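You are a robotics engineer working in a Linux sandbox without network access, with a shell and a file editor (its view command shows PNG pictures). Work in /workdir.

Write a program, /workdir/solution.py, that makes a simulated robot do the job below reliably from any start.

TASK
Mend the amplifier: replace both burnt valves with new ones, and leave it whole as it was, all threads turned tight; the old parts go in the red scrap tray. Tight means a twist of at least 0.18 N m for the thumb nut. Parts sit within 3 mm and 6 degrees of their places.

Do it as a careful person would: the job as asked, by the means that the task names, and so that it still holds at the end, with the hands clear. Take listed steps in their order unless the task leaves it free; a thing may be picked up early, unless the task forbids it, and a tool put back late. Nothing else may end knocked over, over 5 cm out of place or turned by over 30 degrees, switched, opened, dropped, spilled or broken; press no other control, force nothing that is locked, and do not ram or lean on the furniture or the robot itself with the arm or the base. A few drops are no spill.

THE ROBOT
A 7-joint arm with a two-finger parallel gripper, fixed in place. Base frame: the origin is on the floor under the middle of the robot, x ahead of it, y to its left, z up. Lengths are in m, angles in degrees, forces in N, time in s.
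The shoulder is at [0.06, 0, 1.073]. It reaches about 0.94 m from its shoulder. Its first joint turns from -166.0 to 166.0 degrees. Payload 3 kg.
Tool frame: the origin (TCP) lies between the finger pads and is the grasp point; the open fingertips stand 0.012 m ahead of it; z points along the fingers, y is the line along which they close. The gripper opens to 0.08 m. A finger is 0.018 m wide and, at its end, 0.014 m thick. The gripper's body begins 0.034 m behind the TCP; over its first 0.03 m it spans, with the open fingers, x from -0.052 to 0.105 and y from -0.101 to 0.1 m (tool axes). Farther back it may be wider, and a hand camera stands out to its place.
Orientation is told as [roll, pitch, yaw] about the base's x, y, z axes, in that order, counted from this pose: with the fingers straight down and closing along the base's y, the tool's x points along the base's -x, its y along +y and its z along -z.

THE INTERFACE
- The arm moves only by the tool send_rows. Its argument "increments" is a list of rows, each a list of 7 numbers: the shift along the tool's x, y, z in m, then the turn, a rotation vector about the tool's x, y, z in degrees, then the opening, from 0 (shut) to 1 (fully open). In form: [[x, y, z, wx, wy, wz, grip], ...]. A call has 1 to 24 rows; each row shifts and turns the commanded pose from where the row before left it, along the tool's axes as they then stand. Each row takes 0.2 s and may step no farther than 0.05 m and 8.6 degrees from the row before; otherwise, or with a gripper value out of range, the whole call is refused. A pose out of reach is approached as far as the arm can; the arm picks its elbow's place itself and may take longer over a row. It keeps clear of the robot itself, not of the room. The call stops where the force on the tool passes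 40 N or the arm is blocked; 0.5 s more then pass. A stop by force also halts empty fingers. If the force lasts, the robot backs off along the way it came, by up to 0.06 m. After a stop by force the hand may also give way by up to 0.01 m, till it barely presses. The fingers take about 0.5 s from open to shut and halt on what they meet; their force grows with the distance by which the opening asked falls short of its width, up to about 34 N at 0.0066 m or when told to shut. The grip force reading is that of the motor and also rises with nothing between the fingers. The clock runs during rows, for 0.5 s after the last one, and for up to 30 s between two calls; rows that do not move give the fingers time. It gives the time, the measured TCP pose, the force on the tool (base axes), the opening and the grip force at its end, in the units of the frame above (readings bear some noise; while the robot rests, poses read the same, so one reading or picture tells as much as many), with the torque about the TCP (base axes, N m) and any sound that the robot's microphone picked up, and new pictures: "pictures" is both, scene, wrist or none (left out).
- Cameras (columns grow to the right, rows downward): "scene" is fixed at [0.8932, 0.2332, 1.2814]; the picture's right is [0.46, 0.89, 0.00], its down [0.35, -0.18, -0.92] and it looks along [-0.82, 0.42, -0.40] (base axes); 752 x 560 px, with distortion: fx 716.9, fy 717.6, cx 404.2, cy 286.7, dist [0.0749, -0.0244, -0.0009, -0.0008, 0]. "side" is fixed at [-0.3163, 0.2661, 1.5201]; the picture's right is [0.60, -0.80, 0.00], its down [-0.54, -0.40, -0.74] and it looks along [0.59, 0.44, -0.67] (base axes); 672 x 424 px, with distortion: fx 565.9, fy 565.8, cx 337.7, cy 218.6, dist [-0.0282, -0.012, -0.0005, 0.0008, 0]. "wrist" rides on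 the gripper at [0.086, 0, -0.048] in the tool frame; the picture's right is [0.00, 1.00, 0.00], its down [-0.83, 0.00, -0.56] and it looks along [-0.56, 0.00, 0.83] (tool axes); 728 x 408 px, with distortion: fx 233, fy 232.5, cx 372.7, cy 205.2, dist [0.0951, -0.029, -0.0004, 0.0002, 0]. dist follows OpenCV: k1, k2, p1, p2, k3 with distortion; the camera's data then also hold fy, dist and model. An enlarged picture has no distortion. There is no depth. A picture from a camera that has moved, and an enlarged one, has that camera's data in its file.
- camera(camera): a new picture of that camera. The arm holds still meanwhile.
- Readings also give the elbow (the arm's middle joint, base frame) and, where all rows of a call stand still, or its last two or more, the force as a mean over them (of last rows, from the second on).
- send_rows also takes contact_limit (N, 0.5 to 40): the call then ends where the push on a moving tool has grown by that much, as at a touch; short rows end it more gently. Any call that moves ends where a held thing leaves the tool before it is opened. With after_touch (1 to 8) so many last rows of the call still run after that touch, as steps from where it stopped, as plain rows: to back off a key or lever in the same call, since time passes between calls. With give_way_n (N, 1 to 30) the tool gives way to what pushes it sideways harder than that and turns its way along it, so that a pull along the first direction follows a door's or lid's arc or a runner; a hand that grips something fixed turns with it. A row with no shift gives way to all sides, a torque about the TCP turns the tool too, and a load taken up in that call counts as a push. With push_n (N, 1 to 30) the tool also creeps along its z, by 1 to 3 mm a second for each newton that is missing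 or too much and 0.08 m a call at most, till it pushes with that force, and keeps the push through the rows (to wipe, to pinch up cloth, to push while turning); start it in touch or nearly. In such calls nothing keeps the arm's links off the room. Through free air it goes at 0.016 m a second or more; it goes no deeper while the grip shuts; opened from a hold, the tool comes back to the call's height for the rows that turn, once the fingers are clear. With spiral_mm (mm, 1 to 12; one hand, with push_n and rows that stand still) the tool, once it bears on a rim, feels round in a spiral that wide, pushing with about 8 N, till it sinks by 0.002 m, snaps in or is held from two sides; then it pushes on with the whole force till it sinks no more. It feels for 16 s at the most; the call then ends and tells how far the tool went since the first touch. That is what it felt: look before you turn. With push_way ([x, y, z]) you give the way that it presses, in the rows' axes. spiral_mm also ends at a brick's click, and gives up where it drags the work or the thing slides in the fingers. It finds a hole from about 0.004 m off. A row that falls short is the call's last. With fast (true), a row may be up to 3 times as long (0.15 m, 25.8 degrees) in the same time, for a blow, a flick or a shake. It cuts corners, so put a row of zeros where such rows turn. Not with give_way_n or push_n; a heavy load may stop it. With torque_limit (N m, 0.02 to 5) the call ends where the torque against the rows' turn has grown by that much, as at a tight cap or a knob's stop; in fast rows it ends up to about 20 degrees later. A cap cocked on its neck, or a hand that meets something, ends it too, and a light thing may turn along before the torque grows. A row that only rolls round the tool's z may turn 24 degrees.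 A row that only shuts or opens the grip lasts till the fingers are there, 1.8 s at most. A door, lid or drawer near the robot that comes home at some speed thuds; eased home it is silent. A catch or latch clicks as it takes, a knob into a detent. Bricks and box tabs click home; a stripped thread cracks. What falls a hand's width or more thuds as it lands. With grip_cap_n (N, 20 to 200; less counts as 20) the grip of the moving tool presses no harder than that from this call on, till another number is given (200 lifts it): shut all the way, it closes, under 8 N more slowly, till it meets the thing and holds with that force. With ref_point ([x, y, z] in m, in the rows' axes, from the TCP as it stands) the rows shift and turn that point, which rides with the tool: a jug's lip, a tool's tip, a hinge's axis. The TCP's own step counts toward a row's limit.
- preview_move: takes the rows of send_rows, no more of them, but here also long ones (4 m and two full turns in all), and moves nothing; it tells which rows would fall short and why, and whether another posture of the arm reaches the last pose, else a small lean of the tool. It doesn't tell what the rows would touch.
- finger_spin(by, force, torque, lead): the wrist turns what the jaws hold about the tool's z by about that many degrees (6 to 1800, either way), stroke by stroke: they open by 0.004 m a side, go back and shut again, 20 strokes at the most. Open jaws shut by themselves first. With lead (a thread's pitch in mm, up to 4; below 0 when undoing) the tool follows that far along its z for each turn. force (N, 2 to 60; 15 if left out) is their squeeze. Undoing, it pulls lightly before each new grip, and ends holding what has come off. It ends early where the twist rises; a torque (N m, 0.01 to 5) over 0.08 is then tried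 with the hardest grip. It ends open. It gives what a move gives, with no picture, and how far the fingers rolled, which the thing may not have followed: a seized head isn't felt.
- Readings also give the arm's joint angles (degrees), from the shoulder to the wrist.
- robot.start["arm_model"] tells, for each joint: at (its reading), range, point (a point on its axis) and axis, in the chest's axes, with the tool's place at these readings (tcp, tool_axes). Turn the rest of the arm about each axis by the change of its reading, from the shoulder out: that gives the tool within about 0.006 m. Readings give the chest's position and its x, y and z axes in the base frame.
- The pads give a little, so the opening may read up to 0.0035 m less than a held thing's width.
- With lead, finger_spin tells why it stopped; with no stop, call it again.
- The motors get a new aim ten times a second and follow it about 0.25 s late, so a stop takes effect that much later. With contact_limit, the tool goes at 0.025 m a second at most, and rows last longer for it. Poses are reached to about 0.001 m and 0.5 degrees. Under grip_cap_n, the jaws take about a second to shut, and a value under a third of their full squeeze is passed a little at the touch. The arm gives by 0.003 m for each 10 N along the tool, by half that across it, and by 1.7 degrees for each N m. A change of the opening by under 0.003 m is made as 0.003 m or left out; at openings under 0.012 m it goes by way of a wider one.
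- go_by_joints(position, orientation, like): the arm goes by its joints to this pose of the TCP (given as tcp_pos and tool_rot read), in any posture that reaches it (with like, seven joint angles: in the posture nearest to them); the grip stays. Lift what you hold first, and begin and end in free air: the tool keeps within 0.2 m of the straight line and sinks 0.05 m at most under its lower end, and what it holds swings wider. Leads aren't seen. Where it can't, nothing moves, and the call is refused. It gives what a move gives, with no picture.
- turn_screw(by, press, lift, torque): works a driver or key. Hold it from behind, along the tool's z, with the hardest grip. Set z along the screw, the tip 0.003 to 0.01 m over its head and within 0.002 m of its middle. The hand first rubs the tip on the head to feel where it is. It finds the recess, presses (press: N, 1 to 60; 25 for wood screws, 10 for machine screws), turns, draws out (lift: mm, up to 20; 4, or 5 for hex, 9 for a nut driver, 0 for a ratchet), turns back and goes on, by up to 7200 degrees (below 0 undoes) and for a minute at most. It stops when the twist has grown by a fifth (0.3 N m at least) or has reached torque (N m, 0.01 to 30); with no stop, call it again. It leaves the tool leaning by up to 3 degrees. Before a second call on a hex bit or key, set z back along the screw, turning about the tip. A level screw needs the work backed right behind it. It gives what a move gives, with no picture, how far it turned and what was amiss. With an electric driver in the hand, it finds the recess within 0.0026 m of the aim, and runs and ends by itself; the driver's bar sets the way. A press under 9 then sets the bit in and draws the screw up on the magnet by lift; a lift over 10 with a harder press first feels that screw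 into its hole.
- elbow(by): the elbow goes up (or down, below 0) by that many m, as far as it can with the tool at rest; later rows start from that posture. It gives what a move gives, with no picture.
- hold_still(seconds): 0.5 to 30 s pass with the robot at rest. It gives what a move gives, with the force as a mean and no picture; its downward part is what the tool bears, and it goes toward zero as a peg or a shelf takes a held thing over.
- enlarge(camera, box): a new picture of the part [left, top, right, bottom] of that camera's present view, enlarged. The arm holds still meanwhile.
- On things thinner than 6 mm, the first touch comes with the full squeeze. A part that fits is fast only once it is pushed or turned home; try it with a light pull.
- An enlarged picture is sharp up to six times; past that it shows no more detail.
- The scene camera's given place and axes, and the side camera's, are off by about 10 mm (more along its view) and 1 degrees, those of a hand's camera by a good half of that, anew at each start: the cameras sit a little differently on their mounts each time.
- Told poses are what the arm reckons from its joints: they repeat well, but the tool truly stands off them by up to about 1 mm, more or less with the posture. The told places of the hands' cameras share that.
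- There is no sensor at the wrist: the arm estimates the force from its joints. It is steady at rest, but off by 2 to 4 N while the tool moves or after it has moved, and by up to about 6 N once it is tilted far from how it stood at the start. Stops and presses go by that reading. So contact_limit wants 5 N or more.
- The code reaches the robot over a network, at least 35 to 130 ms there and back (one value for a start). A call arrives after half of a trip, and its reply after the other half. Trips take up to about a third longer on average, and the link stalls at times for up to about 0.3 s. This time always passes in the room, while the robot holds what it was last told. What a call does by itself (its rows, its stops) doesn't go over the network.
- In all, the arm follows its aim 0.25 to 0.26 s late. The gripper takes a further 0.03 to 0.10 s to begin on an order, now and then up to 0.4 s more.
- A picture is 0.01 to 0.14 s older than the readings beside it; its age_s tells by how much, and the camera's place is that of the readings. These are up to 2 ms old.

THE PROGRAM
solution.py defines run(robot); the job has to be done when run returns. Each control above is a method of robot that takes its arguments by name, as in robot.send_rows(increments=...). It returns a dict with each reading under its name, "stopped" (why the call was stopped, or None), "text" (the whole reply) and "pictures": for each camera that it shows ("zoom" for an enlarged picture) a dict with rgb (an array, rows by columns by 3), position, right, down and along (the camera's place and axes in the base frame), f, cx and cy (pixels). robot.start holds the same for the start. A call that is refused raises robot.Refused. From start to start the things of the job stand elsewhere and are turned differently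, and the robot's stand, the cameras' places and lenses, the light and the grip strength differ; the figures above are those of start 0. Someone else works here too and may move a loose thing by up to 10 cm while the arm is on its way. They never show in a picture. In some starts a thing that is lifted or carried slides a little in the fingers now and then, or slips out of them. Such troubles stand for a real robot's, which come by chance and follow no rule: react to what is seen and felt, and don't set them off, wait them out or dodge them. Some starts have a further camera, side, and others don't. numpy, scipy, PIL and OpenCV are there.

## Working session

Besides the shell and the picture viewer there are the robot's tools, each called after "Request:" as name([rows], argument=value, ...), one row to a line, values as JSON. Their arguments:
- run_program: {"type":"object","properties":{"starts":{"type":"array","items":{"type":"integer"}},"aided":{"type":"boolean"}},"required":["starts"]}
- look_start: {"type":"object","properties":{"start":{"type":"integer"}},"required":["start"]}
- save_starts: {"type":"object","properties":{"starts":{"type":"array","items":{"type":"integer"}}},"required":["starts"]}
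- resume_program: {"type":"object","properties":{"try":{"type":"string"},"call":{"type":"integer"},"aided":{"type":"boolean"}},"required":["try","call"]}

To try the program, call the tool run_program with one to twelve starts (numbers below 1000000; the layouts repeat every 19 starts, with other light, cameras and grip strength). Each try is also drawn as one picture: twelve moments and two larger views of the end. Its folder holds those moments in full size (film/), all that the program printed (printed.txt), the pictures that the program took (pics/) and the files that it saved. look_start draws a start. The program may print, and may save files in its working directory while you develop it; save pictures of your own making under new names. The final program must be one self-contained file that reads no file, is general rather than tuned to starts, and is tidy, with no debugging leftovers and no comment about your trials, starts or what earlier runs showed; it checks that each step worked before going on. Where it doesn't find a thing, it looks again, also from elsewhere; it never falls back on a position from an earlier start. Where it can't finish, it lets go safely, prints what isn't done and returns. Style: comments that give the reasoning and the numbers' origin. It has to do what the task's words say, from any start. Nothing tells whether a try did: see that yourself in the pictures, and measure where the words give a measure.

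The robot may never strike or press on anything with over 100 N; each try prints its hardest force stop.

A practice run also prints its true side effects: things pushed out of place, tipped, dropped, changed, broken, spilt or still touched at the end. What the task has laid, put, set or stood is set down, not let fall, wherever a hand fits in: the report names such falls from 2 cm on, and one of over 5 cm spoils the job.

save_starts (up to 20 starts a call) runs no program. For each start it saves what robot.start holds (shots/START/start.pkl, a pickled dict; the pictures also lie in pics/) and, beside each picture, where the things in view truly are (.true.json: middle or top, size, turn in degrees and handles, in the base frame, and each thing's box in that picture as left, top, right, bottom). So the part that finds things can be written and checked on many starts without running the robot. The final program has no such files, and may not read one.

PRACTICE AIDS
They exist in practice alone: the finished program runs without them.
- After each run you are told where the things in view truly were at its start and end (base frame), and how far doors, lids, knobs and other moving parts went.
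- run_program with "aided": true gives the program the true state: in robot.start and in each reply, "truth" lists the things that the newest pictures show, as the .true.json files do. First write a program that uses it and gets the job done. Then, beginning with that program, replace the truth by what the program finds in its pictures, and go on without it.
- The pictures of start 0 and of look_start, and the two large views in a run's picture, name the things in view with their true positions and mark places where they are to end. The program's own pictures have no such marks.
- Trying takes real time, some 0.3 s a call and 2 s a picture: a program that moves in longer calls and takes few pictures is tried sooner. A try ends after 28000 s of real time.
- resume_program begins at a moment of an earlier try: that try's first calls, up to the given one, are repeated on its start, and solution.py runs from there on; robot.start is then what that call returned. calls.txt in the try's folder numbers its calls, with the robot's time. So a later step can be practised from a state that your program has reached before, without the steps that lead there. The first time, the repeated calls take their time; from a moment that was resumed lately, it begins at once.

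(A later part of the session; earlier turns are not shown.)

```bash
cd /workdir/dev; cat p40_things.py
```

```text
# ---------------------------------------------------------------------------------------------
# The things of the job, each in a frame of its own. Sizes were measured in enlarged pictures.
# ---------------------------------------------------------------------------------------------

BENCH_GUESS = 0.74      # the usual height of a workbench; the pictures then measure it
ORIGIN = np.zeros(3), np.eye(3)

# Amplifier: origin on the bench under the stud, x along the bar, y away from the front panel.
DECK, SOCKET_TOP, POST_TOP, STUD_TOP = 0.054, 0.060, 0.130, 0.150
SOCKET_X = (-0.038, 0.038)
DECK_FRONT, DECK_BACK, DECK_HALF = -0.038, 0.122, 0.150
ARROW_TIP, ARROW_BASE, ARROW_HALF, ARROW_TOP = -0.0187, -0.0276, 0.005, 0.0546
# Bar and nut: origin in the middle of the underside.
BAR_HALF, BAR_THICKNESS, BAR_HOLE = (0.056, 0.016), 0.008, 0.0102
NUT_RADIUS, NUT_HEIGHT, NUT_FACE, NUT_HOLE = 0.013, 0.015, 0.0124, 0.0032
NUT_NECK, NECK_RADIUS, NUT_LEAN = 0.005, 0.0065, 42.0      # at that tilt it rests on both rims
NUT_SEAT = POST_TOP + BAR_THICKNESS
# Valve: origin in the underside of its base, z toward the dome, x toward the white mark.
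BASE_RADIUS, BASE_HEIGHT, GLASS_RADIUS, VALVE_TOP = 0.016, 0.020, 0.0143, 0.072
PINS_RADIUS, PINS_LENGTH, SPIGOT_LENGTH = 0.010, 0.011, 0.014
DOME_CENTRE = VALVE_TOP - GLASS_RADIUS
# Holder and tray: origin in the middle of the underside, x along the long side.
HOLDER_HALF, HOLDER_HEIGHT, HOLDER_HOLE, HOLE_X = (0.065, 0.028), 0.024, 0.011, (-0.034, 0.034)
TRAY_HALF, TRAY_HEIGHT, TRAY_FLOOR, TRAY_WALL = (0.085, 0.0625), 0.032, 0.004, 0.004
# Instruction card: origin at the right end of its foot, leaning back along y.
CARD_WIDTH, CARD_LENGTH, CARD_LEAN = 0.42, 0.30, 20.0
CLUTTER_HEIGHT = 0.040      # taken for other things on the bench; guitar parts stand up to 35 mm


def lifted(pose, z, x=0.0):
    return place(pose, [x, 0.0, z]), pose[1]


def amp_solids(pose):
    return [box(pose, [-DECK_HALF, DECK_FRONT, 0], [DECK_HALF, DECK_BACK, DECK]),
            box(pose, [-0.125, -0.056, 0.010], [0.045, DECK_FRONT, 0.040]),         # knobs
            box(pose, [-0.131, 0.074, DECK], [-0.068, 0.102, 0.106]),               # transformers: core, bells
            box(pose, [-0.126, 0.060, DECK], [-0.074, 0.116, 0.100]),
            box(pose, [0.059, 0.073, DECK], [0.139, 0.103, 0.120]),
            box(pose, [0.066, 0.056, DECK], [0.133, 0.120, 0.112]),
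            cylinder(pose, 0.018, DECK, 0.106, 0.022, 0.092), cylinder(pose, 0.013, DECK, 0.105, -0.030, 0.095),
            cylinder(pose, 0.0052, DECK, POST_TOP), cylinder(pose, 0.0025, DECK, STUD_TOP),
            *[cylinder(pose, BASE_RADIUS, DECK, SOCKET_TOP, x) for x in SOCKET_X]]


def bar_solids(pose):
    return [box(pose, [-BAR_HALF[0], -BAR_HALF[1], 0], [*BAR_HALF, BAR_THICKNESS])]


def nut_solids(pose):
    return [cylinder(pose, NUT_RADIUS, NUT_NECK, NUT_HEIGHT), cylinder(pose, NECK_RADIUS, 0, NUT_NECK)]


def valve_solids(pose):
    return [cylinder(pose, BASE_RADIUS, 0, BASE_HEIGHT), capsule(pose, GLASS_RADIUS, BASE_HEIGHT, DOME_CENTRE),
            cylinder(pose, PINS_RADIUS, -SPIGOT_LENGTH, 0)]


def holder_solids(pose):
    return [box(pose, [-HOLDER_HALF[0], -HOLDER_HALF[1], 0], [*HOLDER_HALF, HOLDER_HEIGHT])]


def tray_solids(pose):
    x, y = TRAY_HALF
    outside = box(pose, [-x, -y, 0], [x, y, TRAY_HEIGHT])
    inside = box(pose, [TRAY_WALL - x, TRAY_WALL - y, TRAY_FLOOR], [x - TRAY_WALL, y - TRAY_WALL, 1.0])
    return [lambda points: np.maximum(outside(points), -inside(points))]


def card_face(pose):
    return pose[0], pose[1] @ rot_x(-CARD_LEAN)


def card_solids(pose):
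    return [box(card_face(pose), [-CARD_WIDTH, 0, -0.01], [0, 0.15, CARD_LENGTH])]


SOLIDS = dict(amp=amp_solids, bar=bar_solids, nut=nut_solids, old=valve_solids, new=valve_solids,
              holder=holder_solids, tray=tray_solids, card=card_solids)


def kind(name):
    return name.split()[0]


def prism(loop, height):
    return np.vstack([loop, loop + height * UP])


VALVE_SKIN = np.vstack([ring(r, z, count=12) for r, z in (
    (0.004, -SPIGOT_LENGTH), (PINS_RADIUS, -PINS_LENGTH), (BASE_RADIUS, 0), (BASE_RADIUS, 0.01),
    (BASE_RADIUS, BASE_HEIGHT), (GLASS_RADIUS, 0.033), (GLASS_RADIUS, 0.045), (GLASS_RADIUS, DOME_CENTRE),
    (0.010, VALVE_TOP - 0.004), (0.003, VALVE_TOP))])
NUT_SKIN = np.vstack([ring(r, z, count=12) for r, z in ((NECK_RADIUS, 0), (NUT_RADIUS, NUT_NECK), (NUT_RADIUS, NUT_HEIGHT))])
SKINS = dict(old=VALVE_SKIN, new=VALVE_SKIN, nut=NUT_SKIN,
             bar=prism(subdivide(rounded_rectangle(*BAR_HALF, 0.002, 0), 0.008), BAR_THICKNESS),
             holder=prism(subdivide(rounded_rectangle(*HOLDER_HALF, 0.001, 0), 0.008), HOLDER_HEIGHT))


def deck_outlines(eye):
    arrows = [(np.array([[x, ARROW_TIP, ARROW_TOP], [x - ARROW_HALF, ARROW_BASE, ARROW_TOP],
                         [x + ARROW_HALF, ARROW_BASE, ARROW_TOP]]), REDDER) for x in SOCKET_X]
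    deck = rounded_rectangle(DECK_HALF, (DECK_BACK - DECK_FRONT) / 2, 0.001, DECK) + [0, (DECK_BACK + DECK_FRONT) / 2, 0]
    return arrows + [(deck, None, lambda p: p[:, 1] < 0.04)]


def bar_outlines(eye):
    body = prism(rounded_rectangle(*BAR_HALF, 0.006, 0.0), BAR_THICKNESS)

    def near_rim(x):        # the far rim has the hole's own brown wall beside it, and no contrast
        return lambda p: np.sum((p - [x, 0, 0])[:, :2] * unit(eye - [x, 0, 0])[:2], 1) > -0.001

    return [(silhouette(body, eye), None)] + [(ring(BAR_HOLE, BAR_THICKNESS, x), None, near_rim(x)) for x in SOCKET_X]


def nut_face_outlines(eye):
    return [(ring(NUT_FACE, NUT_HEIGHT), YELLOWER), (ring(NUT_HOLE, NUT_HEIGHT), -YELLOWER)]


def nut_outlines(eye):
    """Head and neck where they stand out against the background, and the hole unless seen at a slant."""
    def beside(solid):
        return lambda p: solid(p + np.linspace(-0.02, 0.02, 21)[:, None, None] * unit(eye - p)).min(0) > 0.0005

    head, neck = nut_solids(ORIGIN)
    return [(silhouette(prism(ring(NUT_RADIUS, NUT_NECK), NUT_HEIGHT - NUT_NECK), eye), -GREYER, beside(neck)),
            (silhouette(prism(ring(NECK_RADIUS, 0.0), NUT_NECK), eye), -GREYER, beside(head)),
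            (ring(NUT_HOLE, NUT_HEIGHT * (eye[2] > 0)), DARKER, lambda p: np.abs(unit(eye - p)[:, 2]) > 0.4)]


def whole_amp_outlines(eye):
    """The amplifier with its bar and nut on."""
    outlines = deck_outlines(eye)
    for part, z in ((bar_outlines, POST_TOP), (nut_face_outlines, NUT_SEAT)):
        for loop, contrast, *keep in part(eye - z * UP):
            outlines.append((loop + z * UP, contrast, *keep))
    return outlines


def assembled_solids(pose):
    valves = [valve_solids(lifted(pose, SOCKET_TOP, x)) for x in SOCKET_X]
    return (amp_solids(pose) + valves[0] + valves[1] + bar_solids(lifted(pose, POST_TOP))
            + nut_solids(lifted(pose, NUT_SEAT)))


def valve_outlines(eye):
    """The black base and spigot. The glass hardly shows, and its dome is a mirror."""
    base = silhouette(prism(ring(BASE_RADIUS, 0.0), BASE_HEIGHT), eye)
    spigot = silhouette(np.vstack([ring(0.004, 0.0), ring(0.004, 0.002 - SPIGOT_LENGTH),
                                   ring(0.002, -SPIGOT_LENGTH)]), eye)
    return [(base, DARKER), (spigot, DARKER, lambda p: (p[:, 2] < -0.007) & (eye[2] < 0.04))]


def upright_outlines(eye):
    """A standing valve. Seen this steeply, its base mirrors the wood, but its shoulder stays grey."""
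    toward = unit(eye[:2])
    base = silhouette(prism(ring(BASE_RADIUS, 0.0), BASE_HEIGHT), eye)
    return [(ring(BASE_RADIUS, BASE_HEIGHT), GREYER, lambda p: p[:, :2] @ toward > -0.006),
            (base, DARKER, lambda p: p[:, 2] < BASE_HEIGHT / 2)]


def find_mark(view, pose, solids):
    """How clearly the white mark shows at each degree round a valve's base; NaN where it can't be seen.

    The mark is 12 degrees wide. Blue sets it off best from the black base and the wood that it mirrors.
    """
    points = place(pose, np.stack([ring(BASE_RADIUS, z, count=360) for z in np.linspace(0.005, 0.015, 7)]))
    colours, seen = view.read(view.project(points))
    seen &= view.sees(points.reshape(-1, 3), solids, margin=0.001).reshape(seen.shape)
    seen &= np.abs(wrap(np.arange(360) - heading(local(pose, view.pose()[0])))) < 75
    blue = np.sum(np.log(colours[..., 2] + 20) * seen, 0) / np.where(seen.sum(0) >= 3, seen.sum(0), np.nan)

    def mean(first, last):
        return np.mean([np.roll(blue, -k) for k in range(first, last + 1)], 0)

    return mean(-6, 6) - np.maximum(mean(-15, -9), mean(9, 15))


def holder_outlines(eye):
    top = rounded_rectangle(*HOLDER_HALF, 0.0005, HOLDER_HEIGHT)
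    return [(top, None)] + [(ring(HOLDER_HOLE, HOLDER_HEIGHT, x), DARKER) for x in HOLE_X]


def tray_outlines(eye):
    return [(silhouette(prism(rounded_rectangle(*TRAY_HALF, 0.012, 0.0), TRAY_HEIGHT), eye), REDDER)]


def card_outlines(eye):
    corners = [[0, 0, 0], [0, 0, CARD_LENGTH], [-CARD_WIDTH, 0, CARD_LENGTH], [-CARD_WIDTH, 0, 0]]
    return [(place(card_face(ORIGIN), corners), GREYER, lambda p: p[:, 2] < 0.05)]


def frame_round(half_x, half_y, gap, width):
    inner = within(-half_x - gap, half_x + gap, -half_y - gap, half_y + gap)
    outer = within(-half_x - gap - width, half_x + gap + width, -half_y - gap - width, half_y + gap + width)
    return lambda x, y: outer(x, y) & ~inner(x, y)


def amp_pattern(colours):
    """Its two red arrows on the grey deck."""
    def arrow(x0, r0, r1):
        return lambda x, y: around(r0, r1, x0)(x, y - (ARROW_TIP + 2 * ARROW_BASE) / 3)

    return lambda mean, yaw: np.minimum(*(mean(colours.red, arrow(x, 0, 0.003)) - mean(colours.red, arrow(x, 0.008, 0.012))
                                          for x in SOCKET_X))


def bar_pattern(colours):
    """A brown strip with a hole at either end."""
    def holes(x, y):
        return np.hypot(np.abs(x) - SOCKET_X[1], y) < 0.007

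    def body(x, y):
        return (within(-0.053, 0.053, -0.014, 0.014)(x, y) & (np.hypot(x, y) > 0.018)
                & (np.hypot(np.abs(x) - SOCKET_X[1], y) > 0.011))

    rim = frame_round(*BAR_HALF, 0.006, 0.008)
    return lambda mean, yaw: mean(colours.brown, body) - mean(colours.brown, rim) - mean(colours.brown, holes) / 2


def nut_pattern(colours):
    return lambda mean, yaw: mean(colours.brass, around(0.004, 0.011)) - mean(colours.brass, around(0.018, 0.026))


def tray_pattern(colours):
    inside, rim = frame_round(*TRAY_HALF, -0.016, 0.014), frame_round(*TRAY_HALF, 0.003, 0.014)
    return lambda mean, yaw: mean(colours.red, inside) - mean(colours.red, rim)


def burnt_pattern(colours):
    """A lying old valve: a black base, brown glass and a dome gone white."""
    black, brown = colours.grey * colours.dark, (1 - colours.grey) * (1 - colours.red) * colours.seen
    return lambda mean, yaw: np.minimum.reduce([mean(black, within(0.002, 0.018, -0.010, 0.010)),
                                                mean(brown, within(0.026, 0.054, -0.009, 0.009)),
                                                mean(colours.grey * (1 - black), within(0.063, 0.070, -0.006, 0.006))])


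def valve_pattern(colours):
    """A lying new valve: a black base and a darkish core, with little of the kind round them."""
    stuff = (1 - colours.wood) * (1 - colours.brown) * (1 - colours.red) * (1 - colours.pale) * colours.seen
    black = colours.grey * colours.dark
    rim = frame_round(0.040, BASE_RADIUS, 0.005, 0.008)

    def score(mean, yaw):
        body = np.minimum(mean(black, within(0.002, 0.018, -0.012, 0.012)), mean(stuff, within(0.022, 0.064, -0.008, 0.008)))
        return body - mean(stuff, lambda x, y: rim(x - 0.030, y))
    return score


def holder_pattern(colours):
    """Wood on wood: it shows by its straight edges and its two holes, dark or with a valve in them."""
    gy, gx = np.gradient(cv2.GaussianBlur(colours.light, (0, 0), 0.7))
    strength, normal = ramp(np.hypot(gx, gy), 0.015, 0.06) * colours.seen, np.arctan2(gy, gx)
    light = np.clip(colours.light - colours.wood_light, -0.7, 0.3)
    x1, y1 = HOLDER_HALF

    def score(mean, yaw):
        ends = strength * np.cos(2 * (normal - np.radians(yaw)))
        edges = (mean(ends, lambda x, y: within(x1 - 0.002, x1 + 0.002, -y1, y1)(np.abs(x), y))
                 - 2 * mean(ends, lambda x, y: within(-x1, x1, y1 - 0.002, y1 + 0.002)(x, np.abs(y)))) / 3
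        holes = [mean(light, around(0.014, 0.020, x)) - mean(light, around(0, 0.009, x)) for x in HOLE_X]
        return (edges + sum(np.clip(hole, 0, 0.4) for hole in holes)) * mean(colours.wood, within(-x1, x1, -y1, y1))
    return score


def card_pattern(colours):
    """The right end of its foot: white behind, bench in front and beside."""
    white = colours.grey * (1 - colours.dark)
    return lambda mean, yaw: (np.minimum(mean(white, within(-0.06, -0.002, 0.002, 0.012)), mean(white, within(-0.012, -0.002, 0.002, 0.03)))
                              - mean(white, within(-0.06, 0.0, -0.014, -0.002)) - mean(white, within(0.004, 0.024, -0.01, 0.012)))


LYING = rot_y(90.0)     # a valve on its side, dome toward x
# For each kind: pattern, its height over the thing's foot, its radius, the yaws to try, outlines.
LOOKS = dict(amp=(amp_pattern, ARROW_TOP, 0.06, range(-45, 46, 3), deck_outlines),
             bar=(bar_pattern, BAR_THICKNESS, 0.08, range(0, 180, 6), bar_outlines),
             nut=(nut_pattern, NUT_HEIGHT, 0.03, [0], nut_outlines),
             tray=(tray_pattern, TRAY_HEIGHT, 0.135, range(0, 180, 5), tray_outlines),
             holder=(holder_pattern, HOLDER_HEIGHT, 0.076, range(0, 180, 3), holder_outlines),
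             card=(card_pattern, 0.0, 0.065, range(-9, 10, 3), card_outlines),
             new=(valve_pattern, BASE_RADIUS, 0.09, range(0, 360, 8), valve_outlines),
             old=(burnt_pattern, BASE_RADIUS, 0.09, range(0, 360, 8), valve_outlines))


def spot(sort, view, ground, half, solids=(), count=1):
    """Likely poses of a kind of thing that rests on the level pose ground, within half of its origin."""
    pattern, height, radius, yaws, _ = LOOKS[sort]
    cell = 0.002 if sort != "tray" else 0.003
    reach_x, reach_y = np.broadcast_to(half, 2) + radius
    points = plane(ground, (-reach_x, reach_x), (-reach_y, reach_y), height, cell)
    rgb, seen = view.read_plane(points)
    if solids:
        coarse = points[::3, ::3]
        visible = view.sees(coarse.reshape(-1, 3) + 0.002 * UP, solids).reshape(coarse.shape[:2])
        seen &= np.kron(visible, np.ones((3, 3), bool))[:seen.shape[0], :seen.shape[1]]
    found = []
    for score, point, yaw in search(points, cell, radius, pattern(Colours(rgb, seen)), yaws, count):
        R = ground[1] @ rot_z(yaw)
        found.append((score, (point, R @ LYING) if sort in ("new", "old") else (point - height * UP, R)))
    return found


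def spot_tray(view):
    """Rough place of the largest red patch that is as large as the tray, or None."""
    red = cv2.morphologyEx(np.uint8(Colours(cv2.blur(view.rgb, (3, 3)), view.open > 0).red > 0.5),
                           cv2.MORPH_OPEN, np.ones((3, 3), np.uint8))
    count, _, stats, centres = cv2.connectedComponentsWithStats(red)
    for k in sorted(range(1, count), key=lambda k: -stats[k, cv2.CC_STAT_AREA]):
        point = view.hit(centres[k], BENCH_GUESS + TRAY_HEIGHT / 2)
        area = stats[k, cv2.CC_STAT_AREA] * (local(view.pose(), point)[2] / view.f[0]) ** 2
        if 0.002 < area < 0.05 and np.hypot(*point[:2]) < 1.1:
            return point
    return None


def spot_amp(view, near, shoulder):
    """Rough pose of the amplifier, from the bar on top of it; its front faces the robot."""
    score, (p, R) = spot("bar", view, (near * [1, 1, 0] + (BENCH_GUESS + POST_TOP) * UP, np.eye(3)), 0.47)[0]
    if score < 0.55:
        return None
    return p - POST_TOP * UP, R if R[:, 1] @ (p - shoulder) > 0 else R @ rot_z(180)


def sight_on_nut(views, amp):
    """Shift the amplifier, and the camera on its mount, till all views see the brass nut in one place."""
    seat = lifted(amp, NUT_SEAT)
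    top = seat[0] + NUT_HEIGHT * UP
    pixels = [view.project(spot("nut", view, seat, 0.035)[0][1][0] + NUT_HEIGHT * UP) for view in views]
    sigma = np.array([0.02, 0.02, 0.001, *MOUNT_DOUBT])

    def misses(x):
        shift, mount = np.split(x * sigma, [3])
        return np.concatenate([x] + [(view.project(top + shift, mount) - pixel) / view.scale(top) / 0.002
                                     for view, pixel in zip(views, pixels)])

    shift, mount = np.split(optimize.least_squares(misses, np.zeros(9), loss="soft_l1").x * sigma, [3])
    views[0].mount += mount
    return amp[0] + shift, amp[1]


def map_bench(views, ground, solids):
    """Returns the y of the bench's front edge, and a solid for all that is not bare bench behind it.

    What the known solids hide in every view counts as bare; what no view covers, as taken.
    """
    cell, corner = 0.005, np.array([-0.40, -0.45])
    points = plane(ground, (corner[0], 0.75), (corner[1], 0.35), 0.0, cell)
    bare, hidden, covered = (np.zeros(points.shape[:2], bool) for _ in range(3))
    for view in views:
        colours = Colours(*view.read_plane(points))
        visible = view.sees(points.reshape(-1, 3), solids, margin=0.005).reshape(bare.shape)
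        bare |= visible & (colours.wood > 0.5)
        covered |= visible & colours.seen
        hidden |= ~visible
    taken = ndimage.binary_opening(~bare & (covered | ~hidden), np.ones((2, 2)))
    taken |= ndimage.binary_closing(taken, np.ones((5, 5)))
    # The floor and the bench's legs can have its colour, but only in loose patches and narrow tongues.
    parts, _ = ndimage.label(~taken)
    row, column = np.int32(-corner[::-1] / cell)
    taken = parts != parts[row, column]
    edge = int(np.median(np.argmin(taken[:, column - 30:column + 40], axis=0)))
    taken[:edge + 2] = False
    apart = cell * (ndimage.distance_transform_edt(~taken) - ndimage.distance_transform_edt(taken) + taken - 0.5)

    def distance(points):
        p = local(ground, points)
        at = np.moveaxis((p[..., 1::-1] - corner[::-1]) / cell, -1, 0)
        beside = ndimage.map_coordinates(apart, at, order=1, mode="nearest")
        return overshoot(np.stack([beside, p[..., 2] - CLUTTER_HEIGHT], -1))
    return corner[1] + cell * edge, distance
```

```bash
cd /workdir/dev; cat p50_motion.py p60_plan.py
```

```text
# ---------------------------------------------------------------------------------------------
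# Getting about: a model of the bench that every move and every viewpoint is checked against.
# ---------------------------------------------------------------------------------------------

AMPLE = 0.03        # a gap so wide that more is of no use
HOVER = 0.045       # the hand comes and goes straight up, by more than the loose things' height
TOUCH = 6.0         # N; the force reading is off by up to 4 N while the arm moves


class Scene:
    """Where things are. A thing's name is its kind, with a number if there are several."""

    def __init__(self):
        self.bench = BENCH_GUESS
        self.poses = {}
        self.frame = ORIGIN     # where the amplifier first stood
        self.edge = -np.inf     # of the bench's front, along that frame's y
        self.clutter = []       # solids for whatever else stands on the bench
        self.ignored = []       # things that are thought away, to see whether they are in the way

    def solids(self, *without):
        solids = [lambda points: points[..., 2] - self.bench] if "bench" not in without else []
        for name, pose in self.poses.items():
            if name not in (*without, *self.ignored):
                solids += SOLIDS[kind(name)](pose)
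        return solids + (self.clutter if "clutter" not in without else [])


class Mover(Arm):
    def __init__(self, robot):
        self.scene = Scene()
        self.mount = np.zeros(6)
        self.held = None        # name of the thing in the hand
        self.in_hand = None     # and its pose in the tool frame
        self.failed = []        # tool poses at which something went wrong
        self.bumps = 0
        super().__init__(robot)
        self.camera = WRIST_CAMERA, self.R.T @ View(robot.start["pictures"]["wrist"]).told[1]

    def gaps(self, p, R, points, solids):
        """For each of many tool poses, the least distance of the tool's points from the solids."""
        middle = (points.min(0) + points.max(0)) / 2
        radius = np.linalg.norm(points - middle, axis=1).max()
        gaps = np.full(len(p), AMPLE)
        for solid in solids:
            near = (solid(p + R @ middle) < radius + AMPLE) & (gaps > -AMPLE / 3)
            if near.any():
                there = solid(p[near, None] + points @ R[near].transpose(0, 2, 1))
                gaps[near] = np.minimum(gaps[near], there.min(1))
        return gaps

    def link_gaps(self, q, solids):
        joints = self.kin.forward(q)[2]
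        links = np.concatenate([np.linspace(joints[:, 3], joints[:, 5], 8, axis=1),
                                np.linspace(joints[:, 5], joints[:, 6], 3, axis=1)], 1)
        return nearest(solids, links).min(1) - LINK_RADIUS

    def body_gaps(self, p, R, solids, twist=None):
        """The same for the hand's body and the arm's links, and which of the poses are within reach."""
        q, reached = self.kin.solve(p, R, twist)
        return np.minimum(self.link_gaps(q, solids), self.gaps(p, R, HAND_BODY, solids)), reached

    def tips(self):
        """Points of the fingers and of what they hold."""
        points = finger_points(self.opening if self.held else max(self.opening, self.asked_opening)).reshape(-1, 3)
        return np.vstack([points, place(self.in_hand, SKINS[kind(self.held)])]) if self.held else points

    def clearances(self, p, R, twist=None):
        solids = self.scene.solids()
        gaps, reached = self.body_gaps(p, R, solids, twist)
        return np.minimum(gaps, self.gaps(p, R, self.tips(), solids)), reached

    def at_ease(self, station):
        """The nearest station that points straight down at 0.47 to 0.62 m, where no joint is near a stop."""
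        out = (station[:3] - self.kin.shoulder) * [1, 1, 0]
        p = station[:3] - out + unit(out) * np.clip(np.linalg.norm(out), 0.47, 0.62)
        return np.array([*p, 0, 0, 0, np.clip(station[6], *self.kin.easiest_twist(p) + [-140, 140])])

    def over(self, station, height):
        return np.array([*station[:2], max(station[2], self.scene.bench + height), *station[3:]])

    def goal_station(self, p, R):
        return self.station(p, R, self.kin.solve(p, R)[0][0])

    def route(self, goal, worst=8.0):
        """The stations of a free way to a goal, or None. Low ways come first: a fall from them is short."""
        start = self.here()
        ways, higher_end = [[goal]], max(start[2], goal[2]) - self.scene.bench
        for detour in (False, True):
            for height in sorted([0.06, 0.09, 0.13, 0.18, 0.205, 0.23, 0.28, 0.34, higher_end]):
                rise, fall = self.over(start, height), self.over(goal, height)
                ways.append([rise, *map(self.at_ease, (rise, fall) if detour else ()), fall, goal])
        best = None
        for way in ways:
            p, R, twist = self.path(way, 0.012, 6.0)
            gaps, reached = self.clearances(p, R, twist)
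            # The arm cuts corners, so 15 mm are kept, and 10 more for a load that may have slid;
            # except near ends that are closer by design.
            ends = np.minimum(*(gaps[k] + 0.1 * np.linalg.norm(p - p[k], axis=1) for k in (0, -1)))
            lacking = np.max(np.minimum(0.025 if self.held else 0.015, ends - 0.002) - gaps)
            # A pose that is barely in reach counts like a lacking millimetre, once the start is left.
            flaws = 1000 * max(0.0, lacking) + np.sum(~reached[np.argmax(reached):])
            if flaws < worst and gaps.min() > min(gaps[0], gaps[-1], 0.004) - 0.002:
                best, worst = way, flaws
            if worst == 0:
                break
        return best

    def travel(self, p, R, way=None):
        goal = self.goal_station(p, R)
        for attempt in range(3):
            self.raise_elbow()
            way = way or self.route(goal, worst=np.inf)
            if way is None:
                raise NoRoom("there is no free way for the arm")
            stopped, way = self.go(way, 0.025 if self.held else 0.04), None
            if stopped is None:
                return self.raise_elbow()
            if stopped != "out of reach":
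                self.failed.append((p, R))
                self.bumps += 1
                if self.bumps > 3:
                    raise GiveUp("the arm keeps bumping into things that it does not know of")
                raise Mishap(self.closest(), "the arm bumped into something there")
            say('SHORT', attempt, self.p - p, self.q)
            if attempt == 1:
                self.regroup(goal)
        self.failed.append((p, R))
        raise NoRoom("the arm does not reach that far")

    def regroup(self, goal):
        """Get out of a wound-up posture, by the joints and above the card, the tallest thing here."""
        self.go([self.over(self.here(), 0.36)], 0.025)
        p, R, twist = (column[-1] for column in self.path([self.at_ease(self.over(goal, 0.36))], 1.0))
        angles = Rotation.from_matrix(R @ FINGERS_DOWN).as_euler("xyz", degrees=True)
        try:
            self.note(self.robot.go_by_joints(position=p.tolist(), orientation=angles.tolist(),
                                              like=self.kin.solve(p, R, twist)[0][0].tolist()))
        except self.robot.Refused:
            self.go([self.at_ease(self.here())], 0.025)

    def closest(self):
        """The name of the thing nearest to the hand and its load."""
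        points = place((self.p, self.R), np.vstack([self.tips(), HAND_BODY]))
        return min(self.scene.poses, key=lambda name: nearest(SOLIDS[kind(name)](self.scene.poses[name]), points).min())

    def raise_elbow(self):
        """The arm lets its elbow sag over time, which brings the forearm down to the things."""
        q, reached = self.kin.solve(self.p, self.R, self.here()[6])
        sag = self.kin.forward(q)[2][0, 3, 2] - self.kin.forward(self.q[None])[2][0, 3, 2]
        if reached[0] and abs(self.q[2] - q[0, 2]) > 15 and sag > 0.02:
            self.note(self.robot.elbow(by=float(sag)))

    def lower(self, p, R, beyond=0.0):
        """Go straight down to a pose, feeling for a touch. Returns how far above it the hand ended.

        A stop takes 0.25 s; at 2.5 mm a row, the push then peaks at about 10 N over the touch.
        A jerk of the arm can pass for a touch, but not twice at one height.
        """
        last = np.inf
        for _ in range(4):
            stations = [self.station([*p[:2], z], R, self.q) for z in (self.p[2], p[2] - beyond)]
            stopped = self.go(stations, 0.0025, contact_limit=TOUCH)
            say('lower', 1000 * (self.p - p))
            if "was asked" not in (stopped or "") or self.p[2] < p[2] + 0.0035 or abs(self.p[2] - last) < 0.0015:
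                break
            last = self.p[2]
            self.rise(0.006)
        return self.p[2] - p[2]

    def rise(self, by=HOVER):
        self.move(self.p + by * UP, step=0.012)

    def feel_top(self, point, doubt):
        """The height of a flat top near this point, by the shut fingertips; None if they meet none."""
        self.asked_opening = 0.0
        p, R = point + FINGERTIP * UP, down(self.kin.easiest_twist(point) - 45)
        self.travel(p + (doubt + 0.005) * UP, R)
        lowest = doubt + 0.005
        height = self.lower(p - lowest * UP, R) - lowest
        self.rise()
        return point[2] + height if height > -doubt else None

    def picture(self, target=None, radius=0.0):
        """The hand camera's view; with a target, enlarged to that radius round it."""
        if target is None:
            view = View(self.robot.camera(camera="wrist")["pictures"]["wrist"], self.mount)
        else:
            lens = self.lens_at(self.p, self.R)
            pixels = lens.project(target + radius * np.vstack([np.eye(3), -np.eye(3)]) @ lens.pose()[1].T)
            size = np.array(lens.rgb.shape[1::-1])
            half = size / 2 * np.clip((np.ptp(pixels, axis=0) / size).max(), 1 / 6, 1)   # sharp up to 6 times
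            centre = np.clip((pixels.min(0) + pixels.max(0)) / 2, half, size - half)
            reply = self.robot.enlarge(camera="wrist", box=[int(v) for v in (*(centre - half), *(centre + half))])
            view = View(reply["pictures"]["zoom"], self.mount)
        # The picture's own told place is a millimetre off the TCP's; hand and eye have to agree.
        view.told = place((self.p, self.R), WRIST_CAMERA), view.told[1]
        return view.without(place((self.p, self.R), finger_points(self.opening)), 0.002)

    def held_pose(self):
        return chain((self.p, self.R), self.in_hand)

    def lens_at(self, p, R):
        """The hand camera as it would stand at a tool pose."""
        view = View(self.robot.start["pictures"]["wrist"], self.mount)
        view.told = chain((p, R), self.camera)
        return view

    def viewpoint(self, target, radius, distance, azimuth, elevation, yaw=None, lean=(0.0, 0.0, 0.0)):
        """A pose that shows the target from about that side and the way there, or None.

        All figures are wishes; reach, obstacles and the picture's borders overrule them.
        """
        wish = direction(azimuth, elevation)
        ways = unit([wish + [x, y, 0] for x in np.arange(-3, 4) * 0.2 for y in np.arange(-3, 4) * 0.2])
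        eyes = np.concatenate([target + ways * distance * k for k in (1.0, 1.25, 1.6)])
        eye_cost = np.concatenate([angle_between(ways, wish) / 10 + k for k in (0, 1.5, 4)])
        solids = self.scene.solids()
        sight = np.linspace(target + radius * unit(eyes - target), eyes, 25, axis=1)
        eye_cost[nearest(solids, sight).min(1) < 0] += 20
        outward = np.cross(-UP, unit((target - self.kin.shoulder) * [1, 1, 0]))
        leans = [(np.add(lean, k * outward), abs(k) / 12) for k in (0, 15, 30, 45, -15)]
        yaws = np.arange(0, 360, 15.0)
        easiest = self.kin.easiest_twist(target)
        wished_yaw = self.here()[6] if yaw is None else wrap(yaw, easiest)
        yaw_cost = np.abs(wrap(yaws, easiest) - wished_yaw) / (90 if yaw is None else 15)
        R = np.array([from_rotvec(w) @ down(a) for w, _ in leans for a in yaws])
        cost = eye_cost[:, None] + np.concatenate([yaw_cost + c for _, c in leans])
        seen = np.einsum("ei,rij->erj", target - eyes, R @ self.camera[1])
        # The target belongs between the picture's top and the fingers, 40 and 22 degrees off its middle.
        spread = np.degrees(np.arctan(radius / np.linalg.norm(target - eyes, axis=1)))[:, None]
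        row, column = (np.degrees(np.arctan2(seen[..., k], seen[..., 2])) for k in (1, 0))
        lowest = -12 if self.held else 22
        cost += (np.maximum(0, spread - 40 - row) + np.maximum(0, row + spread - lowest)) / 2 + (column / 25) ** 2
        order = np.argsort(cost, axis=None)[:1500]
        for batch in np.split(order, 30):
            e, r = np.unravel_index(batch, cost.shape)
            p = eyes[e] - R[r] @ self.camera[0]
            gaps, reached = self.clearances(p, R[r])
            for k in np.flatnonzero(reached & (gaps > 0.02) & (self.tried(p, R[r]) < 0.5))[:3]:
                way = self.route(self.goal_station(p[k], R[r[k]]))
                if way:
                    return p[k], R[r[k]], way
        return None

    def tried(self, p, R):
        """For each pose, how often something went wrong at one that takes up about the same room."""
        count = np.zeros(len(p))
        for q, turned in self.failed:
            closing = 90 - np.abs(90 - angle_between(R[..., 1], turned[:, 1]))
            count += np.exp(-(np.linalg.norm(p - q, axis=1) / 0.03) ** 2 - (closing / 25) ** 2
                            - (angle_between(R[..., 2], turned[:, 2]) / 25) ** 2)
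        return count

    def look(self, target, radius, distance=0.2, azimuth=0.0, elevation=90.0, **wishes):
        for _ in range(3):
            found = self.viewpoint(target, radius, distance, azimuth, elevation, **wishes)
            if found is None:
                self.regroup(self.here())
                continue
            with contextlib.suppress(NoRoom):
                self.travel(*found)
                return self.picture(target, radius)
        raise GiveUp("no place to look from is within reach")


# ---------------------------------------------------------------------------------------------
# Choosing a grasp: it has to have room and be within reach both where a thing is and where it goes.
# ---------------------------------------------------------------------------------------------

# pose: the tool in the thing's frame, closing along its y; gap: each open finger's distance from it.
Grasp = namedtuple("Grasp", "pose width gap cost")
# start and goal are the thing's poses; cost is the sum of all that is not ideal about them.
Plan = namedtuple("Plan", "name grasp start goal cost")

FINGER_ROOM = 0.0015    # what is left of the pictures' and the arm's errors, 1 mm each
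BODY_ROOM = 0.005       # the hand's body is known less well


def grasp_at(point, width, pitch=0.0, flip=0, rise=0.0, gap=0.005, cost=0.0):
    """A grasp that comes down the thing's z, or leans toward its x by pitch; rise makes it shallow."""
    R = rot_y(-pitch) @ down(flip)
    return Grasp((np.array(point) - rise * R[:, 2], R), width, gap, cost)


def side_grasps():
    """Across a lying valve's glass or base. The pads reach at least 4 mm past its middle."""
    return [grasp_at([0, 0, along], 2 * radius, pitch, flip, rise, gap, a + b + c + abs(pitch - 70) / 30)
            for along, radius, a in ((0.040, GLASS_RADIUS, 0), (0.032, GLASS_RADIUS, 0.2), (0.049, GLASS_RADIUS, 0.3),
                                     (0.055, GLASS_RADIUS, 1.5), (0.010, BASE_RADIUS, 1))
            for rise, b in ((-0.001, 0), (0.002, 0.3), (0.005, 1), (0.008, 2.5))
            for gap, c in ((0.005, 0), (0.0025, 1.5))
            for pitch in range(40, 141, 10) for flip in (0, 180)]


def end_grasps():
    """From a lying valve's dome to the rim of its base, for one that has no room at its sides.

    End to end it is 86 mm, more than the jaws open, but 18 to 25 degrees askew it is 74 mm. With
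    the pads' middle 19.5 mm off its origin, both touch 4 mm inside their edge and miss the pins.
    """
    grasps = []
    for skew in (18, 25):
        for side in (-120, -90, -60, 60, 90, 120):      # where the rim is touched; 0 is on top
            outward, _, closing = (rot_z(180 + side) @ rot_y(-skew)).T
            low = -BASE_RADIUS * np.sin(np.radians(skew))
            high = DOME_CENTRE * closing[2] + GLASS_RADIUS
            along = unit([1, 0, 0] - closing[0] * closing)
            for y in (closing, -closing):
                R = np.column_stack([np.cross(y, along), y, along])
                corner = np.abs(outward @ R).sum() - 1      # a pad set corner first juts out farther
                p = (0.0198 + 0.006 * corner) * outward + (low + high) / 2 * closing
                grasps += [Grasp((p - rise * along, R), high - low, (FULL_OPENING - high + low) / 2, 5 * corner + cost)
                           for rise, cost in ((0.0, 4.0), (0.003, 4.3), (0.006, 5.5)) if rise < 0.005 or abs(side) > 60]
    return grasps


def top_grasps(pitches):
    """Over a standing valve's dome. The deeper it is held, the farther it can slide without falling."""
    return [grasp_at([0, 0, z], 2 * GLASS_RADIUS, pitch, flip, gap=0.0055, cost=cost)
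            for pitch in pitches for z, cost in ((0.044, 0), (0.050, 1), (0.057, 3)) for flip in (0, 180)]


def holder_grasps():
    return [grasp_at([x, 0, z], 2 * HOLDER_HALF[1], pitch, flip, 0.0, gap, 30 * abs(x) + abs(pitch) / 15 + a + b)
            for x in np.arange(-5, 6) * 0.011 for pitch in (-30, -15, 0, 15, 30) for flip in (0, 180)
            for z, a in ((0.019, 0), (0.024, 1)) for gap, b in ((0.006, 0), (0.003, 1.5))]


def bar_grasps():
    """Across its width. The first two come straight down on its middle, 2 mm short of its underside."""
    return [grasp_at([x, 0, 0.004], 2 * BAR_HALF[1], pitch, flip, 0.0098 + 0.00012 * abs(pitch), gap,
                     80 * abs(x) + abs(pitch) / 10 + cost)
            for x in (0, -0.016, 0.016, -0.032, 0.032, -0.046, 0.046) for pitch in (0, -15, 15, -30, 30, -45, 45)
            for gap, cost in ((0.008, 0), (0.003, 2)) for flip in (0, 180)]


def nut_grasps():
    """Across its head, from any side. The first comes straight down, 3 mm short of its underside."""
    return [grasp_at([0, 0, 0.010], 2 * NUT_RADIUS, pitch, flip, rise, gap, pitch / 30 + a + b)
            for pitch in range(0, 181, 10) for rise, a in ((0.0048, 0), (0.007, 0.5), (0.009, 2), (0.011, 3))
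            for gap, b in ((0.009, 0), (0.003, 2)) for flip in (0, 180)]


def spun(pose, angles, cost=0.0):
    """A round thing's pose, turned about its own axis, as (pose, cost) pairs; cost is per degree."""
    return [((pose[0], pose[1] @ rot_z(angle)), cost * abs(angle)) for angle in angles]


def cheapest(plans):
    return min((plan for plan in plans if plan), key=lambda plan: plan.cost, default=None)


def resting(sort, point, R):
    """The pose in which a thing rests on the level of point, with its middle over that point."""
    skin = SKINS[sort] @ R.T
    middle = (skin.min(0) + skin.max(0)) / 2
    return point - [middle[0], middle[1], skin[:, 2].min()], R


class Planner(Mover):
    caution = 1.0           # the share of these two rooms that is insisted on

    def rate(self, name, pairs):
        """The cost of each (thing's pose, grasp) pair; infinite where there is no room or no reach."""
        p, R = (np.array(column) for column in zip(*[chain(pose, grasp.pose) for pose, grasp in pairs]))
        opening = np.array([grasp.width + 2 * grasp.gap for _, grasp in pairs])
        solids = self.scene.solids(name)
        # The hand feels its way down, so its fingertips need no room over the bench itself.
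        beside = self.scene.solids(name, "bench") + [lambda points: points[..., 2] - self.scene.bench + FINGER_ROOM]
        fingers, body = np.zeros(len(p)), np.full(len(p), -np.inf)
        for value in np.unique(opening):
            these = opening == value
            fingers[these] = self.gaps(p[these], R[these], finger_points(value).reshape(-1, 3), beside)
        left = fingers > self.caution * FINGER_ROOM
        if left.any():
            body[left] = self.gaps(p[left], R[left], HAND_BODY, solids)
        for height in (0.0, HOVER):
            left = body > self.caution * BODY_ROOM
            if left.any():
                gaps, reached = self.body_gaps(p[left] + height * UP, R[left], solids)
                body[left] = np.where(reached, np.minimum(body[left], gaps), -np.inf)
        lean = angle_between(R[:, :, 2], -UP)
        # finger_spin and every later turn are better off with the wrist away from its end stops.
        twist = wrap(lean_and_twist(R)[1] - self.kin.easiest_twist(p))
        cost = (3 * ramp(fingers, 0.005, FINGER_ROOM) ** 2 + 3 * ramp(body, 0.020, BODY_ROOM) ** 2
                + (lean / 60) ** 2 + (twist / 200) ** 2 + 6 * self.tried(p, R))
        return np.where(body > self.caution * BODY_ROOM, cost, np.inf)

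    def plan(self, name, grasps, starts, goals):
        """The best way to take a thing to one of its goals, or None. Starts and goals are (pose, cost)."""
        if not goals:
            return None
        first = self.rate(name, [(pose, grasp) for grasp in grasps for pose, _ in starts]).reshape(len(grasps), -1)
        first += np.add.outer([grasp.cost for grasp in grasps], [cost for _, cost in starts])
        goal_costs, order = np.array([cost for _, cost in goals]), np.argsort(first.min(1))
        best = None
        # The grasps that suit the start best are tried at the goals, some 200 pairs at a time.
        for batch in np.array_split(order, min(len(order), len(order) * len(goals) // 200 + 1))[:60]:
            if first[batch].min() + goal_costs.min() >= (best.cost if best else np.inf):
                break
            total = self.rate(name, [(pose, grasps[k]) for k in batch for pose, _ in goals]).reshape(len(batch), -1)
            total += np.add.outer(first[batch].min(1), goal_costs)
            if total.min() < (best.cost if best else np.inf):
                k, goal = np.unravel_index(total.argmin(), total.shape)
                best = Plan(name, grasps[batch[k]], starts[first[batch[k]].argmin()][0], goals[goal][0], total.min())
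        return best

    def free_places(self, name, turns, room, near, count, avoid=None):
        """(pose, cost) pairs for a thing on bare bench, with room round it, the nearest to a point first."""
        frame, sort = self.scene.frame, kind(name)
        points = plane(frame, (-0.36, 0.50), (-0.34, 0.16), 0.0, 0.015).reshape(-1, 3)
        distance = np.linalg.norm((points - self.kin.shoulder)[:, :2], axis=1)
        solids = self.scene.solids(name, "bench") + [lambda points: local(frame, points)[..., 1] - self.scene.edge]
        if avoid is not None:
            tree = spatial.cKDTree(avoid)
            solids.append(lambda points: tree.query(points)[0] - 0.006)
        # Between 0.33 and 0.76 m from the shoulder, the hand can point straight down at any yaw.
        points = points[(distance > 0.33) & (distance < 0.76) & (nearest(solids, points + 0.01 * UP) > room)]
        # Round things may roll when they are let go.
        brink = 10 * ramp(local(frame, points)[:, 1] - self.scene.edge, 0.07, 0.02) * (sort in ("new", "nut"))
        places = []
        for R, turn_cost in turns:
            p = points + resting(sort, np.zeros(3), R)[0]
            gaps = self.gaps(p, np.broadcast_to(R, (len(p), 3, 3)), SKINS[sort], solids)
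            cost = turn_cost + 10 * np.linalg.norm(points - near, axis=1) + 3 * ramp(gaps, AMPLE, room) + brink
            places += [((p[k], R), cost[k]) for k in np.argsort(cost) if gaps[k] > room][:max(3, count // len(turns))]
        return sorted(places, key=lambda pair: pair[1])[:count]
```

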